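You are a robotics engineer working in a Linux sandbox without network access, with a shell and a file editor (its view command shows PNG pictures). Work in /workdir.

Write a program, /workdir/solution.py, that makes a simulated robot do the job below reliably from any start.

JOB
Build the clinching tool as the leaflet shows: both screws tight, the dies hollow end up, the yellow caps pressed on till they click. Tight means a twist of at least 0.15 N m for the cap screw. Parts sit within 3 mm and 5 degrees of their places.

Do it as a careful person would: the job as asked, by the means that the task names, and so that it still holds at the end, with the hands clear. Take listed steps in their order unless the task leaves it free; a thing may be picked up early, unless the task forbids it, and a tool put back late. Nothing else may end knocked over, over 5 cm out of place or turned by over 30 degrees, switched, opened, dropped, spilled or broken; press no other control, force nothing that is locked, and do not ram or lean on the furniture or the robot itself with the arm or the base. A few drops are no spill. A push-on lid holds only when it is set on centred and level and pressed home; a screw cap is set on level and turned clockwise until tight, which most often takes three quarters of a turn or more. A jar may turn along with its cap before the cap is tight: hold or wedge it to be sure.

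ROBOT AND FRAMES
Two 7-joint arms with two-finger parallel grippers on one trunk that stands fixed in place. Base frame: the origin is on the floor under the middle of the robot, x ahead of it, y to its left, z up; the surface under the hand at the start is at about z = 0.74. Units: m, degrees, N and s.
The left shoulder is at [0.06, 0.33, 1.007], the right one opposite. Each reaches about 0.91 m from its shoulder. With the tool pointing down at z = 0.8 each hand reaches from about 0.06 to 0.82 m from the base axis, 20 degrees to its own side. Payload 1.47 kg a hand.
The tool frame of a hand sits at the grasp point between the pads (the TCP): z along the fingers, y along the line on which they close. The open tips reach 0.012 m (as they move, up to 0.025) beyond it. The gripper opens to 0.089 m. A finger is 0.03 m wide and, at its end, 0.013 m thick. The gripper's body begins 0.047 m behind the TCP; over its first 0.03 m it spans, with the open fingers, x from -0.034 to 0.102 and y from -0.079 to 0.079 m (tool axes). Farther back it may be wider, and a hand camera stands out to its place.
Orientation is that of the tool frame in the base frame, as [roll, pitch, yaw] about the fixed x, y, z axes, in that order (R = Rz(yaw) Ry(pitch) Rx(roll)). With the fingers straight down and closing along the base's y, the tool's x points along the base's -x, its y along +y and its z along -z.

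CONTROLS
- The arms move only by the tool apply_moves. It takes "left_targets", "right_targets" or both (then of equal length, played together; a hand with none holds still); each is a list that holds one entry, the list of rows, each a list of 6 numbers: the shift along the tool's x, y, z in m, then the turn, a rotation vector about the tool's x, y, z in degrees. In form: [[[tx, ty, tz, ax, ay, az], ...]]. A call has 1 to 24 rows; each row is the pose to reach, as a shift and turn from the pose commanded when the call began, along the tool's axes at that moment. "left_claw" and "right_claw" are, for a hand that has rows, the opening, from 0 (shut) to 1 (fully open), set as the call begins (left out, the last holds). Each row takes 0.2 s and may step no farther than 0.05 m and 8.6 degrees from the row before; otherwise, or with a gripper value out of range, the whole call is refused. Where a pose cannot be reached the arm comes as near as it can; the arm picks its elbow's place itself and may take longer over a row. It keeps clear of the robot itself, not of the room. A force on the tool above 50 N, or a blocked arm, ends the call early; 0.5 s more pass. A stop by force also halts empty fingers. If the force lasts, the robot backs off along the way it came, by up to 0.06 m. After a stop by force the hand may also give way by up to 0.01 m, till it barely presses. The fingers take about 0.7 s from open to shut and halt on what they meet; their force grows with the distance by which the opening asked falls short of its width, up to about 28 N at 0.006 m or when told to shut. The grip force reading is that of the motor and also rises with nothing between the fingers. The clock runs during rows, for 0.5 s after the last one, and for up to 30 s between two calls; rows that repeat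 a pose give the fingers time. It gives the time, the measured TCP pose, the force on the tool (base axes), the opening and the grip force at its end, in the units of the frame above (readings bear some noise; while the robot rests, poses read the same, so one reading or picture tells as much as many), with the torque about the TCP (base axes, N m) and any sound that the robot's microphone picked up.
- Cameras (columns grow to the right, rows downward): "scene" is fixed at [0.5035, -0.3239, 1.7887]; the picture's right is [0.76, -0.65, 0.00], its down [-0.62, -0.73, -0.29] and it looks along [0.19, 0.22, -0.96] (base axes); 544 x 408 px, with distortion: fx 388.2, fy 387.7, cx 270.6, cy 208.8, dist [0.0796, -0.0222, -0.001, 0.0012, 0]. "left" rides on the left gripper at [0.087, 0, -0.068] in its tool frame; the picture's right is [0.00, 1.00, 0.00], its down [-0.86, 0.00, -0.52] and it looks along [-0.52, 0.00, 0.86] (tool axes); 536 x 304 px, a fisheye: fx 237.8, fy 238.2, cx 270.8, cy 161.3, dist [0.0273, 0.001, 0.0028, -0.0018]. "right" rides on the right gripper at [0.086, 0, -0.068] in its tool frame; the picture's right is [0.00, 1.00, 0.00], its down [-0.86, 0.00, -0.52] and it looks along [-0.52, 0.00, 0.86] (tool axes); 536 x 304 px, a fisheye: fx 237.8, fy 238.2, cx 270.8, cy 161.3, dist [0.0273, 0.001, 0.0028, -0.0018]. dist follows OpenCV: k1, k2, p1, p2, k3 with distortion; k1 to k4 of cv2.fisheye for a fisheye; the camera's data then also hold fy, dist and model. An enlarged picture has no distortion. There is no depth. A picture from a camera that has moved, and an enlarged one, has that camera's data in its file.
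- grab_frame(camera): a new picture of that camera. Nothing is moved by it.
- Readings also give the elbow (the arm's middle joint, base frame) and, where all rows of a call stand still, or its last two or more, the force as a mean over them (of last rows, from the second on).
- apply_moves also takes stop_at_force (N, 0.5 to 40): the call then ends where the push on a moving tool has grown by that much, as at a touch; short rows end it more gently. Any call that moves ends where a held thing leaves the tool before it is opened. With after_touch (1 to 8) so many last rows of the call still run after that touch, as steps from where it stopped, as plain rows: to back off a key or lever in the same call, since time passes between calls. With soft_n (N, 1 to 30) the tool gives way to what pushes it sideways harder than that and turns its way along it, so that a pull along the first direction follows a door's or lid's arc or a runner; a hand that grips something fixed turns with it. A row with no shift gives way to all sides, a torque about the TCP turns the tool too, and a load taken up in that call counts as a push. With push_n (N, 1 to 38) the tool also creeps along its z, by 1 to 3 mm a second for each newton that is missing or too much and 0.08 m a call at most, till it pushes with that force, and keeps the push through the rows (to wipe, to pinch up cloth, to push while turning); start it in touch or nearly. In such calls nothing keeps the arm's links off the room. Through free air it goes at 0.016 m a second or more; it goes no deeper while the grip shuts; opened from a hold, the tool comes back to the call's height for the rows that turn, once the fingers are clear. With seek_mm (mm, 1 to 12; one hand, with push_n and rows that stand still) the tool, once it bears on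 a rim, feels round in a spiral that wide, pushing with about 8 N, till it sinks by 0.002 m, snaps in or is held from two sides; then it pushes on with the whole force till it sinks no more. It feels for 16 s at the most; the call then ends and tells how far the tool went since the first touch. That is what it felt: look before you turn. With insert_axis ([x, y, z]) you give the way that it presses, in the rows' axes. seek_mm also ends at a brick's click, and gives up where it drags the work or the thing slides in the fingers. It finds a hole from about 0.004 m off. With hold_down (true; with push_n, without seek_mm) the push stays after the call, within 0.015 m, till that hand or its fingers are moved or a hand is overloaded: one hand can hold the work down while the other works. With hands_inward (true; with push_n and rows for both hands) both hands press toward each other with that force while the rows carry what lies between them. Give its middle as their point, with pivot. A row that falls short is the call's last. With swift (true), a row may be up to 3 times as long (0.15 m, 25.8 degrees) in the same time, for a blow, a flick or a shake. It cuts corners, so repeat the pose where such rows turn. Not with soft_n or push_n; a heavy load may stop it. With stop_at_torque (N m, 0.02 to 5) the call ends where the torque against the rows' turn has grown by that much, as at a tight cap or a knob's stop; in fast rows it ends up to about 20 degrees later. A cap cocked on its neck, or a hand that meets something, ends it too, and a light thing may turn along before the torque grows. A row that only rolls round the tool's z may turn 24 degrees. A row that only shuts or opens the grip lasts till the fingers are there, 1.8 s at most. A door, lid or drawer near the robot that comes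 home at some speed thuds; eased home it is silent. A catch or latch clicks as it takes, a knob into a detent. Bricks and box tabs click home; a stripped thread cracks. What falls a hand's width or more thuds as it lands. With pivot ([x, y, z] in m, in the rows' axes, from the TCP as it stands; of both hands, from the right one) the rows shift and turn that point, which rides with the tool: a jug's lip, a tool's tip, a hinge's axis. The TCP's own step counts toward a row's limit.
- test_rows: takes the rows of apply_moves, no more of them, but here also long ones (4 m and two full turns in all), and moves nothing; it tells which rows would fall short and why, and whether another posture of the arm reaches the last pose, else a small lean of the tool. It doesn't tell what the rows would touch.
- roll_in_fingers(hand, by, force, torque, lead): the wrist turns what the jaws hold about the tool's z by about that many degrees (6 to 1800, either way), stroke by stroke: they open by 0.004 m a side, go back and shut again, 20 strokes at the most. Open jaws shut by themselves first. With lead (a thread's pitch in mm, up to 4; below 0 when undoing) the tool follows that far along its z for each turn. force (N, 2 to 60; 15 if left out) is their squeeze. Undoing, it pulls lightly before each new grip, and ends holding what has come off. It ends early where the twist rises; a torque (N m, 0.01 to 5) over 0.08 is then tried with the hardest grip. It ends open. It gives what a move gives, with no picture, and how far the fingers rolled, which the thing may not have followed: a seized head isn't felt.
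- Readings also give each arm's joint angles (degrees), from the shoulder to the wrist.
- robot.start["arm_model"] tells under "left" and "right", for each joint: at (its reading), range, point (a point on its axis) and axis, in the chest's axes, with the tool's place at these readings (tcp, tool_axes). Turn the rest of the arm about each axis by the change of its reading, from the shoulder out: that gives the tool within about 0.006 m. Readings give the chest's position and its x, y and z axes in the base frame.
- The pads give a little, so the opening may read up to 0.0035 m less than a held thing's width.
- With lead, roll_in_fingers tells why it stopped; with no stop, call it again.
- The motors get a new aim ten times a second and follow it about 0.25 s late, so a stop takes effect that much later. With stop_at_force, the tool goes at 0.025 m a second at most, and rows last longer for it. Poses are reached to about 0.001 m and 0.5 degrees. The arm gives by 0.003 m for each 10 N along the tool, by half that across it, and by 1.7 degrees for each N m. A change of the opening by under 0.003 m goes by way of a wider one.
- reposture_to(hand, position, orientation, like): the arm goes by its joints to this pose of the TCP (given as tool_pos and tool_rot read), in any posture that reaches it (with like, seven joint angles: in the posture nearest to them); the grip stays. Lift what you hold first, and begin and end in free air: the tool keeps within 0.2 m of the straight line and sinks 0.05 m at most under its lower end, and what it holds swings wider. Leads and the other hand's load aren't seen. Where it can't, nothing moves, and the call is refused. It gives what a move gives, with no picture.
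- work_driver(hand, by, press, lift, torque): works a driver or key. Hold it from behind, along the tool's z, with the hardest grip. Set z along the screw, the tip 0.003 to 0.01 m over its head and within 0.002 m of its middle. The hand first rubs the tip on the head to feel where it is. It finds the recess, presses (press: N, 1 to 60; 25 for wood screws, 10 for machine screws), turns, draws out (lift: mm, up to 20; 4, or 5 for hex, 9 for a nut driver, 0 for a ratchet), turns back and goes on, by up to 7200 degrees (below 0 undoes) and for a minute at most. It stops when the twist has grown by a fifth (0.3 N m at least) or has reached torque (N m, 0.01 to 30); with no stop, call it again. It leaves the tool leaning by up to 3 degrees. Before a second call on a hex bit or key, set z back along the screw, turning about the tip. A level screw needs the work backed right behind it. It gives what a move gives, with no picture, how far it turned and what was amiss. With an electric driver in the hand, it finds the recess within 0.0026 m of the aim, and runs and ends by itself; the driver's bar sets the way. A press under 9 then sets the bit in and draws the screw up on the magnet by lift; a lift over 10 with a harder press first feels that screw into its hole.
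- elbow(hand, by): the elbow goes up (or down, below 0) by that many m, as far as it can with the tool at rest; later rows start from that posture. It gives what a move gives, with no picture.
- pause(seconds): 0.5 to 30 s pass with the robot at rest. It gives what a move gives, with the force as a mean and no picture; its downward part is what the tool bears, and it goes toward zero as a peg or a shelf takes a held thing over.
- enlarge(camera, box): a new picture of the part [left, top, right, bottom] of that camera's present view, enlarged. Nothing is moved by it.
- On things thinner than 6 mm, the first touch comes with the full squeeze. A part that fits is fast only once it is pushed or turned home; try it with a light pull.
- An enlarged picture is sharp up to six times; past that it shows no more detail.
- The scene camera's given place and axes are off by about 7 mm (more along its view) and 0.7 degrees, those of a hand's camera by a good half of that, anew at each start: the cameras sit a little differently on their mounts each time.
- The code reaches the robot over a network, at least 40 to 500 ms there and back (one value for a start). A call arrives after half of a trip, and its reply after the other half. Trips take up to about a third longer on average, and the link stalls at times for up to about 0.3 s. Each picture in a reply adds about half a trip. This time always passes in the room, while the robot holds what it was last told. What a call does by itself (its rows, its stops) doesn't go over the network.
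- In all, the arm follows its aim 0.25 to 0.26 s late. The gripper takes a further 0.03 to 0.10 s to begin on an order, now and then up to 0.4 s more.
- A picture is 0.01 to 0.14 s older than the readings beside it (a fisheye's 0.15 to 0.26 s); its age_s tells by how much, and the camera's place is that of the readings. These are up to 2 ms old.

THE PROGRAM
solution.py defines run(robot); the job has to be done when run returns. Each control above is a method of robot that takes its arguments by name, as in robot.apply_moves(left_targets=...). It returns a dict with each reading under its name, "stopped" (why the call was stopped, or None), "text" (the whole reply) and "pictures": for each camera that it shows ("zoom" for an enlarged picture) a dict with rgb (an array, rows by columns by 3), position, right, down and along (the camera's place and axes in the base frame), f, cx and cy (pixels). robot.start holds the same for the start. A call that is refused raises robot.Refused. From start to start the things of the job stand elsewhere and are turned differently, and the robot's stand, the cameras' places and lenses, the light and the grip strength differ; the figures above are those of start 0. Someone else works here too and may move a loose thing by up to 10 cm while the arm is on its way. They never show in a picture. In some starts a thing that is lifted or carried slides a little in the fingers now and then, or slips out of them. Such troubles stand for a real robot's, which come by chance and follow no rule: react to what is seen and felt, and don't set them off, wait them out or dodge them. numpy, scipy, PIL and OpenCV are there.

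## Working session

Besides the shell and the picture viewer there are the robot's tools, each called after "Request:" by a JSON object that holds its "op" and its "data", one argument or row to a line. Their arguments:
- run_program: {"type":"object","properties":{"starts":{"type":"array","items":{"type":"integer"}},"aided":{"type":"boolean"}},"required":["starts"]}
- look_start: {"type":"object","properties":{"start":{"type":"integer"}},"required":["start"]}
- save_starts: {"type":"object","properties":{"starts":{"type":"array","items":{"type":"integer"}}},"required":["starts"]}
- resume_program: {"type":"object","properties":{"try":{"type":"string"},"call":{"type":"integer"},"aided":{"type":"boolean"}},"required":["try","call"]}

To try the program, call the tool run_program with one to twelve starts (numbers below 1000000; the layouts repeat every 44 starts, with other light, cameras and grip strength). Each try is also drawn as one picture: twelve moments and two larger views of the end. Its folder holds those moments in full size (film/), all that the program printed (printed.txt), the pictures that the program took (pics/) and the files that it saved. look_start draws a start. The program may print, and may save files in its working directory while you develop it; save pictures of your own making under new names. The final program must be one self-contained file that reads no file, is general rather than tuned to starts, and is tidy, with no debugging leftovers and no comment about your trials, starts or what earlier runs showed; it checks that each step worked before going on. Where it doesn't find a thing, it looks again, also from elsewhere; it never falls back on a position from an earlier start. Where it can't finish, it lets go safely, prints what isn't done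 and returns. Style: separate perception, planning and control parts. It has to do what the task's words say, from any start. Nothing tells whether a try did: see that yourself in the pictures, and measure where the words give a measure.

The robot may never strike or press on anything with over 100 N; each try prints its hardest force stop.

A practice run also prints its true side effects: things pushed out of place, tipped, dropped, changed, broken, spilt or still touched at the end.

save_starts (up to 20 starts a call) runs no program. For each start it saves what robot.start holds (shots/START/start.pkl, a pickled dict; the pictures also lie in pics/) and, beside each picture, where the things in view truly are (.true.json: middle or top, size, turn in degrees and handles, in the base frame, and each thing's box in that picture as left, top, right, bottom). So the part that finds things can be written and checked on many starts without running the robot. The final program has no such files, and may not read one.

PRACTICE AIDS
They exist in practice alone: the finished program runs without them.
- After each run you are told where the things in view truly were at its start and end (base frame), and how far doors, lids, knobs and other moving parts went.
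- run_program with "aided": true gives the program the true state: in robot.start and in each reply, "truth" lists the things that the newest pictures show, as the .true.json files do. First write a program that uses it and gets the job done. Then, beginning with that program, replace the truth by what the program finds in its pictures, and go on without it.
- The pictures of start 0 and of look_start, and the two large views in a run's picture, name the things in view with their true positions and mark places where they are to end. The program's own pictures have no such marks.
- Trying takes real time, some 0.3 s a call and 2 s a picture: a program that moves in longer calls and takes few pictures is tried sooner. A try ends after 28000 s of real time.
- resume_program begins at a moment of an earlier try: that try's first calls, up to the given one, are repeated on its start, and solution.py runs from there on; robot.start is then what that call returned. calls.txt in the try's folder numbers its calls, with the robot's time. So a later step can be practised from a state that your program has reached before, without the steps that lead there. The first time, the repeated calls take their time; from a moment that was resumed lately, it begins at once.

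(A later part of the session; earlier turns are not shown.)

```bash
cd /workdir; for r in 010 012 013; do echo "== $r"; sed -n '/^def run/,$p' runs/${r}_start14/solution.py | cut -c1-220 | head -32; done; cut -c1-190 runs/012_start14/printed.txt | head -30; cut -c1-170 runs/013_start14/printed.txt | tail -32
```

```text
== 010
def run(robot):
    x=Y(robot); h='left'
    print(x.r[h+'_joint angles'], x.r[h+'_tool_pos'])
    out=[]
    x.quiet=True
    for k in range(24):
        x.spin(h,4,rate=2,hold=4); out.append('%.2f/%.1f'%(x.r[h+'_ft_torque'][2],x.r[h+'_finger_gap']*1000))
    print(out)
    x.quiet=False
    x.claw(h,0.02); x.spin(h,x.r[h+'_joint angles'][6]-60)
    r=robot.roll_in_fingers(hand=h,by=120,force=60,torque=0.3); print(r['text'][:900])
    x.r=r; x.cmd[h]=pose(r,h); x.claw(h,0.025); x.rel(h,[0,0,0.05]); x.shot(h,'a'); x.go(h,[0.35,0.3,1.0])
    h='right'
    x.like(h,[0.44,-0.382,1.0],ori(0))
    R=ori(0); x.go(h,[0.44,-0.382,0.93],R,claw=0.5,hold=2); x.zoom(h,[150,64,390,304],'k')
    x.go(h,[0.44,-0.382,0.93],ori(90),hold=2); x.zoom(h,[150,64,390,304],'k')
    x.save()
== 012
def run(robot):
    x=Y(robot); h='right'; T=np.array([0.0023,0,0.124]); S=np.array([0.4698,0.0402,0.791])
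    x.r=robot.pause(seconds=0.5); x.cmd[h]=pose(x.r,h)
    R=ori(40); p=S-R@T
    x.go(h,p+[0,0,0.003],R,hold=2); x.trim(h,p+[0,0,0.003],R); x.zoom(h,[220,70,320,170],'key')
    x.rel(h,[0,0,-0.009],step=0.001,stop_at_force=3)
    def turn(deg,rate,hold=2,**kw):
        n=int(np.ceil(abs(deg)/rate)); rows=[[0,0,0,0,0,deg*k/n] for k in range(1,n+1)]; rows+=[rows[-1]]*hold
        x.r=robot.apply_moves(right_targets=[rows],pivot=list(T),**kw); x.show(h,'turn yaw %.1f'%x.r[h+'_tool_rot'][2])
    turn(70,4,push_n=6,stop_at_torque=0.12); x.zoom(h,[220,70,320,170],'key')
    for k in range(10):
        turn(3,1.5,hold=4)
        if x.r[h+'_ft_torque'][2]>0.42: break
    turn(-10,5,hold=2)
    x.cmd[h]=pose(x.r,h); x.rel(h,[0,0,0.02],hold=2); x.cmd[h]=pose(x.r,h); x.zoom(h,[220,70,320,170],'key')
    x.go(h,p+[0,0,0.005],R,hold=2); x.trim(h,p+[0,0,0.005],R)
    r=robot.work_driver(hand=h,by=360,press=10,lift=5,torque=0.5); txt(r)
    x.r=r; x.cmd[h]=pose(r,h); x.zoom(h,[220,70,320,170],'key')
    x.rel(h,[0,0,0.02],hold=2)
    x.save()
== 013
def run(robot):
    x=Y(robot); h='right'
    x.rel(h,[0,0,0.05]); 
    def frame(th): return ori(93,0)@np.eye(3)
    Z=np.array([0,0,1.]); d=np.array([np.sin(np.radians(3)),-np.cos(np.radians(3)),0])
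    def dirn(a): return np.sin(np.radians(a))*d+np.cos(np.radians(a))*Z
    top=np.array([0.493,-0.179,0.7605]); G=top+0.019*dirn(111)
    R=ori(93,31); print(R[:,2],-dirn(31))
    p=G-R[:,2]*(tip(0.022)-0.007)
    x.go(h,p+[0,-0.04,0.15],R,claw=0.04/0.0889); x.go(h,p-R[:,2]*0.03,hold=2); x.go(h,p,hold=2,stop_at_force=4); x.trim(h,p,R,n=2,tol=0.0005)
    x.claw(h,0); p0,R0=pose(x.r,h); x.rel(h,[0,0,0.1],step=0.01,hold=4,tag='lift'); x.zoom(h,[120,4,420,304],'a')
    g=(G-p0)@R0
    # set down rolled by 38 degrees
    R=ori(93,31-73); th=np.radians(38)
    hz=0.022*np.sin(th)+0.035*np.cos(th)
    p=np.array([0.50,-0.215,0.74+hz])-R@g
    x.go(h,p+[0,0,0.08],R,hold=4); print(x.r[h+'_joint angles']); x.zoom(h,[120,4,420,304],'a')
    x.go(h,p+[0,0,0.008],hold=2); x.rel(h,[0,0,-0.02],step=0.002,stop_at_force=3); x.rel(h,[0,0,0],hold=4)
    x.claw(h,0.04); x.rel(h,-R[:,2]*0.05); x.zoom(h,[120,4,420,304],'a')
    th=np.radians(35.7); G=np.array([0.50,-0.215,0.74+0.022*np.sin(th)+0.035*np.cos(th)])
    R=ori(93,25); p=G-R[:,2]*(tip(0.022)-0.013)
    x.go(h,p-R[:,2]*0.06,R,hold=2); x.zoom(h,[120,4,420,304],'a'); x.go(h,p,hold=2,stop_at_force=4)
    x.claw(h,0); x.rel(h,[0,0,0.1],step=0.01,hold=4,tag='lift'); x.zoom(h,[120,4,420,304],'a')
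    x.go(h,x.cmd[h][0],ori(93,25-35.7),hold=4); x.rel(h,[-0.1,0.1,0.05],hold=4); x.zoom(h,[120,4,420,304],'a')
    x.save()
go  1 r t232 0.4677 0.0384 0.9183 e -0.3 -0.3 0.3 | -0.3 0.2 0.0 F 0.9 -0.4 0.3 T -0.09 0.01 0.00 g 18.1 28  
  trimmed [0.5, 0.4, 0.8, 0.2] [-0.1 -0.1  0.2]
go  10 r t238 0.4683 0.0383 0.9182 e -0.3 -0.1 9.9 | -0.3 0.4 -0.1 F -0.2 -1.3 1.2 T -0.14 0.02 0.02 g 18.1 28 stopped in row 4 (right hand): F's line, as far along as t 
turn yaw -5.7 r t241 0.4685 0.0405 0.9146 e 0.2 2.2 -3.6 | -0.2 0.2 -45.7 F -1.3 -1.0 1.5 T -0.14 0.05 -0.02 g 18.1 28 stopped in row 14 (right hand): the torque grew by the amount asked; th
turn yaw -7.9 r t243 0.4689 0.0411 0.9143 e 0.6 2.8 -3.9 | -0.5 0.4 -47.9 F 0.6 -1.7 0.3 T -0.13 0.13 0.28 g 18.1 29  
turn yaw -10.7 r t245 0.4685 0.0401 0.9144 e 0.2 1.8 -3.8 | -0.1 0.2 -50.7 F 0.9 -3.1 -1.0 T -0.07 0.11 0.53 g 18.1 28  
turn yaw -1.5 r t247 0.4684 0.0407 0.9144 e 0.1 2.4 -3.8 | -0.3 -0.0 -41.5 F -0.5 -0.4 0.0 T -0.03 0.02 -0.02 g 18.1 28  
go  1 r t248 0.4680 0.0407 0.9345 e -0.4 0.0 0.1 | 0.1 -0.0 0.0 F -1.1 -0.1 0.0 T 0.00 0.01 0.00 g 18.1 28  
go  6 r t251 0.4674 0.0390 0.9199 e -0.6 0.3 -0.1 | 0.1 -0.2 -0.1 F -0.4 -0.4 -0.6 T 0.02 0.06 0.04 g 18.1 28  
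  trimmed [0.7, 0.5, 1.4, 0.3] [-0.6  0.4  0.3]
{'stopped': 'the twist has grown', 'clock': 275.4, 'right_tool_pos': [0.4682, 0.0397, 0.9141], 'right_tool_rot': [-179.6, -0.4, -13.9], 'right_wrist_force': [0.2, -1.3, 0.8], 'right_ft_torqu
go  1 r t277 0.4684 0.0403 0.9344 e 0.2 0.6 0.3 | 0.1 0.1 0.0 F 1.2 0.1 -0.5 T 0.03 -0.03 0.01 g 18.1 28  
go  2 r t211 0.4397 -0.3812 0.9787 e -0.2 0.8 -1.1 | -0.0 -0.1 0.1 F -0.5 -0.5 -0.6 T 0.01 0.00 0.04 g 44.5 0  
[-0.02695501  0.51433223 -0.8571673 ] [-0.02695501  0.51433223 -0.8571673 ]
go  4 r t213 0.4951 -0.2465 0.9169 e 0.7 -0.5 -2.2 | -0.0 0.2 0.3 F -0.4 0.5 -0.9 T 0.01 0.02 0.00 g 40.2 0  
go  4 r t215 0.4950 -0.2198 0.7957 e -0.2 1.6 0.9 | -0.0 0.1 0.3 F 1.1 0.9 1.9 T -0.03 0.00 0.02 g 40.2 0  
go  1 r t217 0.4936 -0.2070 0.7690 e -0.8 -1.0 -0.1 | -0.0 0.1 0.3 F 0.0 0.2 0.0 T -0.03 -0.01 0.01 g 40.2 0  
  trimmed [1.3, 0.8] [-0.3  0.9  0. ]
go claw 1 r t221 0.4941 -0.2064 0.7694 e -1.2 -0.7 0.2 | 0.1 0.2 0.3 F 1.6 0.1 1.1 T 0.01 -0.25 0.03 g 21.9 28  
go lift 11 r t225 0.4953 -0.2066 0.8692 e -0.0 -0.9 0.0 | -0.0 0.3 0.3 F -0.5 -0.4 -1.1 T -0.02 -0.01 0.00 g 0.0 20 stopped in row 15 (right hand): the held thing left th
go  10 r t229 0.4991 -0.2026 0.8753 e 0.0 0.2 0.3 | 0.1 -0.1 -0.1 F 0.1 0.1 -0.1 T 0.00 0.01 -0.01 g 0.0 19  
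[35.8, 19.5, -3.1, 112.1, -35.8, 75.4, -42.5]
go  2 r t231 0.5003 -0.2031 0.8047 e 1.2 -0.3 1.7 | 0.1 -0.1 -0.1 F -0.1 0.6 -0.5 T 0.01 0.00 0.03 g 0.0 20  
go  11 r t233 0.4993 -0.2025 0.8007 e 0.2 0.3 17.7 | 0.1 0.0 -0.1 F 1.4 -0.6 -0.3 T 0.02 -0.01 0.00 g 0.0 20 stopped in row 4 (right hand): F's line, as far along as t 
go  1 r t234 0.4996 -0.2026 0.8008 e 0.3 -0.1 0.1 | 0.0 -0.1 -0.0 F 0.1 0.5 0.8 T 0.01 -0.06 0.00 g 0.0 20  
go claw 1 r t236 0.4996 -0.2027 0.8008 e 0.3 -0.2 0.1 | 0.0 -0.1 -0.0 F -0.5 0.0 -0.5 T 0.00 0.03 -0.02 g 40.3 0  
go  2 r t237 0.4965 -0.1686 0.8366 e -1.0 0.5 -1.3 | 0.0 0.0 0.0 F -0.4 0.0 0.0 T -0.03 -0.01 0.00 g 40.3 0  
go  9 r t241 0.5012 -0.2450 0.8450 e -0.4 0.4 -1.5 | -0.2 -0.2 0.3 F -0.2 -0.2 0.1 T 0.01 0.05 0.02 g 40.3 0  
go  2 r t245 0.4990 -0.2191 0.7907 e -1.3 0.9 -1.4 | -0.3 -0.2 0.3 F 0.3 -1.0 0.5 T 0.02 -0.03 0.01 g 40.3 0  
go claw 1 r t247 0.4996 -0.2201 0.7918 e -0.7 -0.1 -0.3 | -0.3 -0.3 0.3 F 0.4 -0.4 2.7 T -0.03 0.02 -0.04 g 0.1 23  
go lift 10 r t250 0.4989 -0.2212 0.8911 e -1.4 -1.2 -1.0 | -0.1 0.2 0.2 F -0.2 0.1 -1.1 T -0.01 -0.03 -0.01 g 0.1 23  
go  5 r t253 0.5000 -0.2204 0.8906 e -0.3 -0.4 -1.5 | -0.0 0.2 -0.1 F 0.3 -0.4 -0.7 T 0.01 0.02 -0.02 g 0.1 23  
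go  4 r t256 0.3990 -0.1219 0.9408 e -1.3 -1.9 -1.3 | -0.1 -0.2 0.0 F -0.4 0.5 -0.3 T -0.01 0.01 0.00 g 0.1 22  
```

```bash
cd /workdir; for r in 009; do echo "== $r"; sed -n '/^def run/,$p' runs/${r}_start14/solution.py | cut -c1-200 | head -24; done; cut -c1-150 runs/009_start14/printed.txt | tail -14; grep -h -i "snap" runs/0*/printed.txt | cut -c1-200 | head -4; grep -h "^push" runs/00[678]*/printed.txt | cut -c1-330 | head -6
```

```text
== 009
def run(robot):
    x=Y(robot); h='left'
    print(x.r[h+'_joint angles'], x.r[h+'_tool_pos'])
    out=[]
    x.quiet=True
    for k in range(24):
        x.spin(h,4,rate=2,hold=4); out.append('%.2f/%.1f'%(x.r[h+'_ft_torque'][2],x.r[h+'_finger_gap']*1000))
    print(out)
    x.quiet=False
    x.claw(h,0.02); x.spin(h,x.r[h+'_joint angles'][6]-60)
    r=robot.roll_in_fingers(hand=h,by=120,force=60,torque=0.3); print(r['text'][:900])
    x.r=r; x.cmd[h]=pose(r,h); x.claw(h,0.025); x.rel(h,[0,0,0.05]); x.shot(h,'a'); x.go(h,[0.35,0.3,1.0])
    h='right'
    x.like(h,[0.44,-0.382,1.0],ori(0))
    R=ori(0); x.go(h,[0.44,-0.382,0.93],R,claw=0.5,hold=2); x.zoom(h,[150,64,390,304],'k')
    x.go(h,[0.44,-0.382,0.93],ori(90),hold=2); x.zoom(h,[150,64,390,304],'k')
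    x.save()
right_grasp_force: 0.1
right_joint angles: [-44.3, -23.2, -3.4, 126.0, -1.3, 77.0, -7.1]
right_elbow: [0.0094, -0.2856, 1.2992]
chest position: [-0.0001, -0.0, 1.0071]
chest axes: [[1.0, 0.0, 0.0], [0.0, 1.0, 0.0], [0.0, 0.0, 1.0]]
fingers rolled: 0.0
strokes: 0
stopped: the jaws are shut, and hold nothing
go claw 1 l t220 0.4706 0.0139 0.8304 e 0.0 0.0 0.0 | 0.0 0.0 0.0 F 0.1 -0.2 0.2 T -0.01 -0.02 -0.02 g 24.8 0  
go  2 l t222 0.4716 0.0141 0.8807 e 1.0 0.2 0.3 | -0.1 -0.0 0.1 F 0.1 0.3 0.5 T -0.05 0.01 -0.02 g 24.8 0  
go  9 l t225 0.3510 0.2977 0.9999 e 1.0 -2.3 -0.1 | 0.0 0.0 0.0 F -1.0 0.8 0.1 T -0.02 0.00 0.02 g 24.8 0  
[-8.0, -17.9, 0.2, 129.6, -0.1, 68.1, -7.9] 227.7
go  2 r t230 0.4411 -0.3831 0.9304 e 1.1 -1.1 0.4 | -0.2 -0.1 0.1 F 0.6 -0.1 0.0 T -0.01 0.02 -0.01 g 43.9 0  
go  12 r t234 0.4402 -0.3820 0.9306 e 0.2 0.0 0.6 | -0.0 -0.2 -0.2 F -0.1 1.0 -0.1 T 0.00 -0.01 -0.03 g 43.9 0  
go  19 r t294 0.4701 0.0845 0.8628 e -0.5 0.3 -7.5 | -0.4 -0.0 0.0 F -1.1 -0.9 -1.2 T -0.07 0.04 0.00 g 25.6 28 stopped in row 19 (right hand): F's line, as far along as  {'heard': 'snap'}
push l t170 0.4705 0.0132 0.8099 e -0.4 0.0 -17.9 | 0.0 0.0 0.0 F -4.8 5.3 14.5 T 0.10 0.13 -0.01 g 15.7 28  
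push l t210 0.4715 0.0830 0.8389 e 1.6 -0.9 -0.1 | -0.1 -0.1 -0.0 F -4.5 1.1 13.3 T 0.01 0.17 0.07 g 16.0 28  
push l t212 0.4724 0.0817 0.8294 e 0.9 -1.3 -9.5 | -0.1 -0.3 0.1 F -5.5 1.7 17.2 T 0.07 0.18 0.13 g 16.0 27  
push r t258 0.4703 0.0844 0.8144 e 0.2 0.0 -0.1 | 0.3 -0.1 0.1 F -3.7 -5.4 15.3 T -0.07 0.15 0.03 g 30.5 28  
push r t297 0.4705 0.0854 0.8629 e 0.4 0.9 0.1 | 0.3 -0.3 -0.0 F -1.7 -2.6 9.0 T -0.12 0.08 0.05 g 25.6 28  
push r t299 0.4715 0.0867 0.8630 e 1.0 1.3 0.1 | 0.1 -0.4 -0.0 F -1.3 -3.5 17.6 T -0.15 0.03 0.02 g 25.6 28  
```

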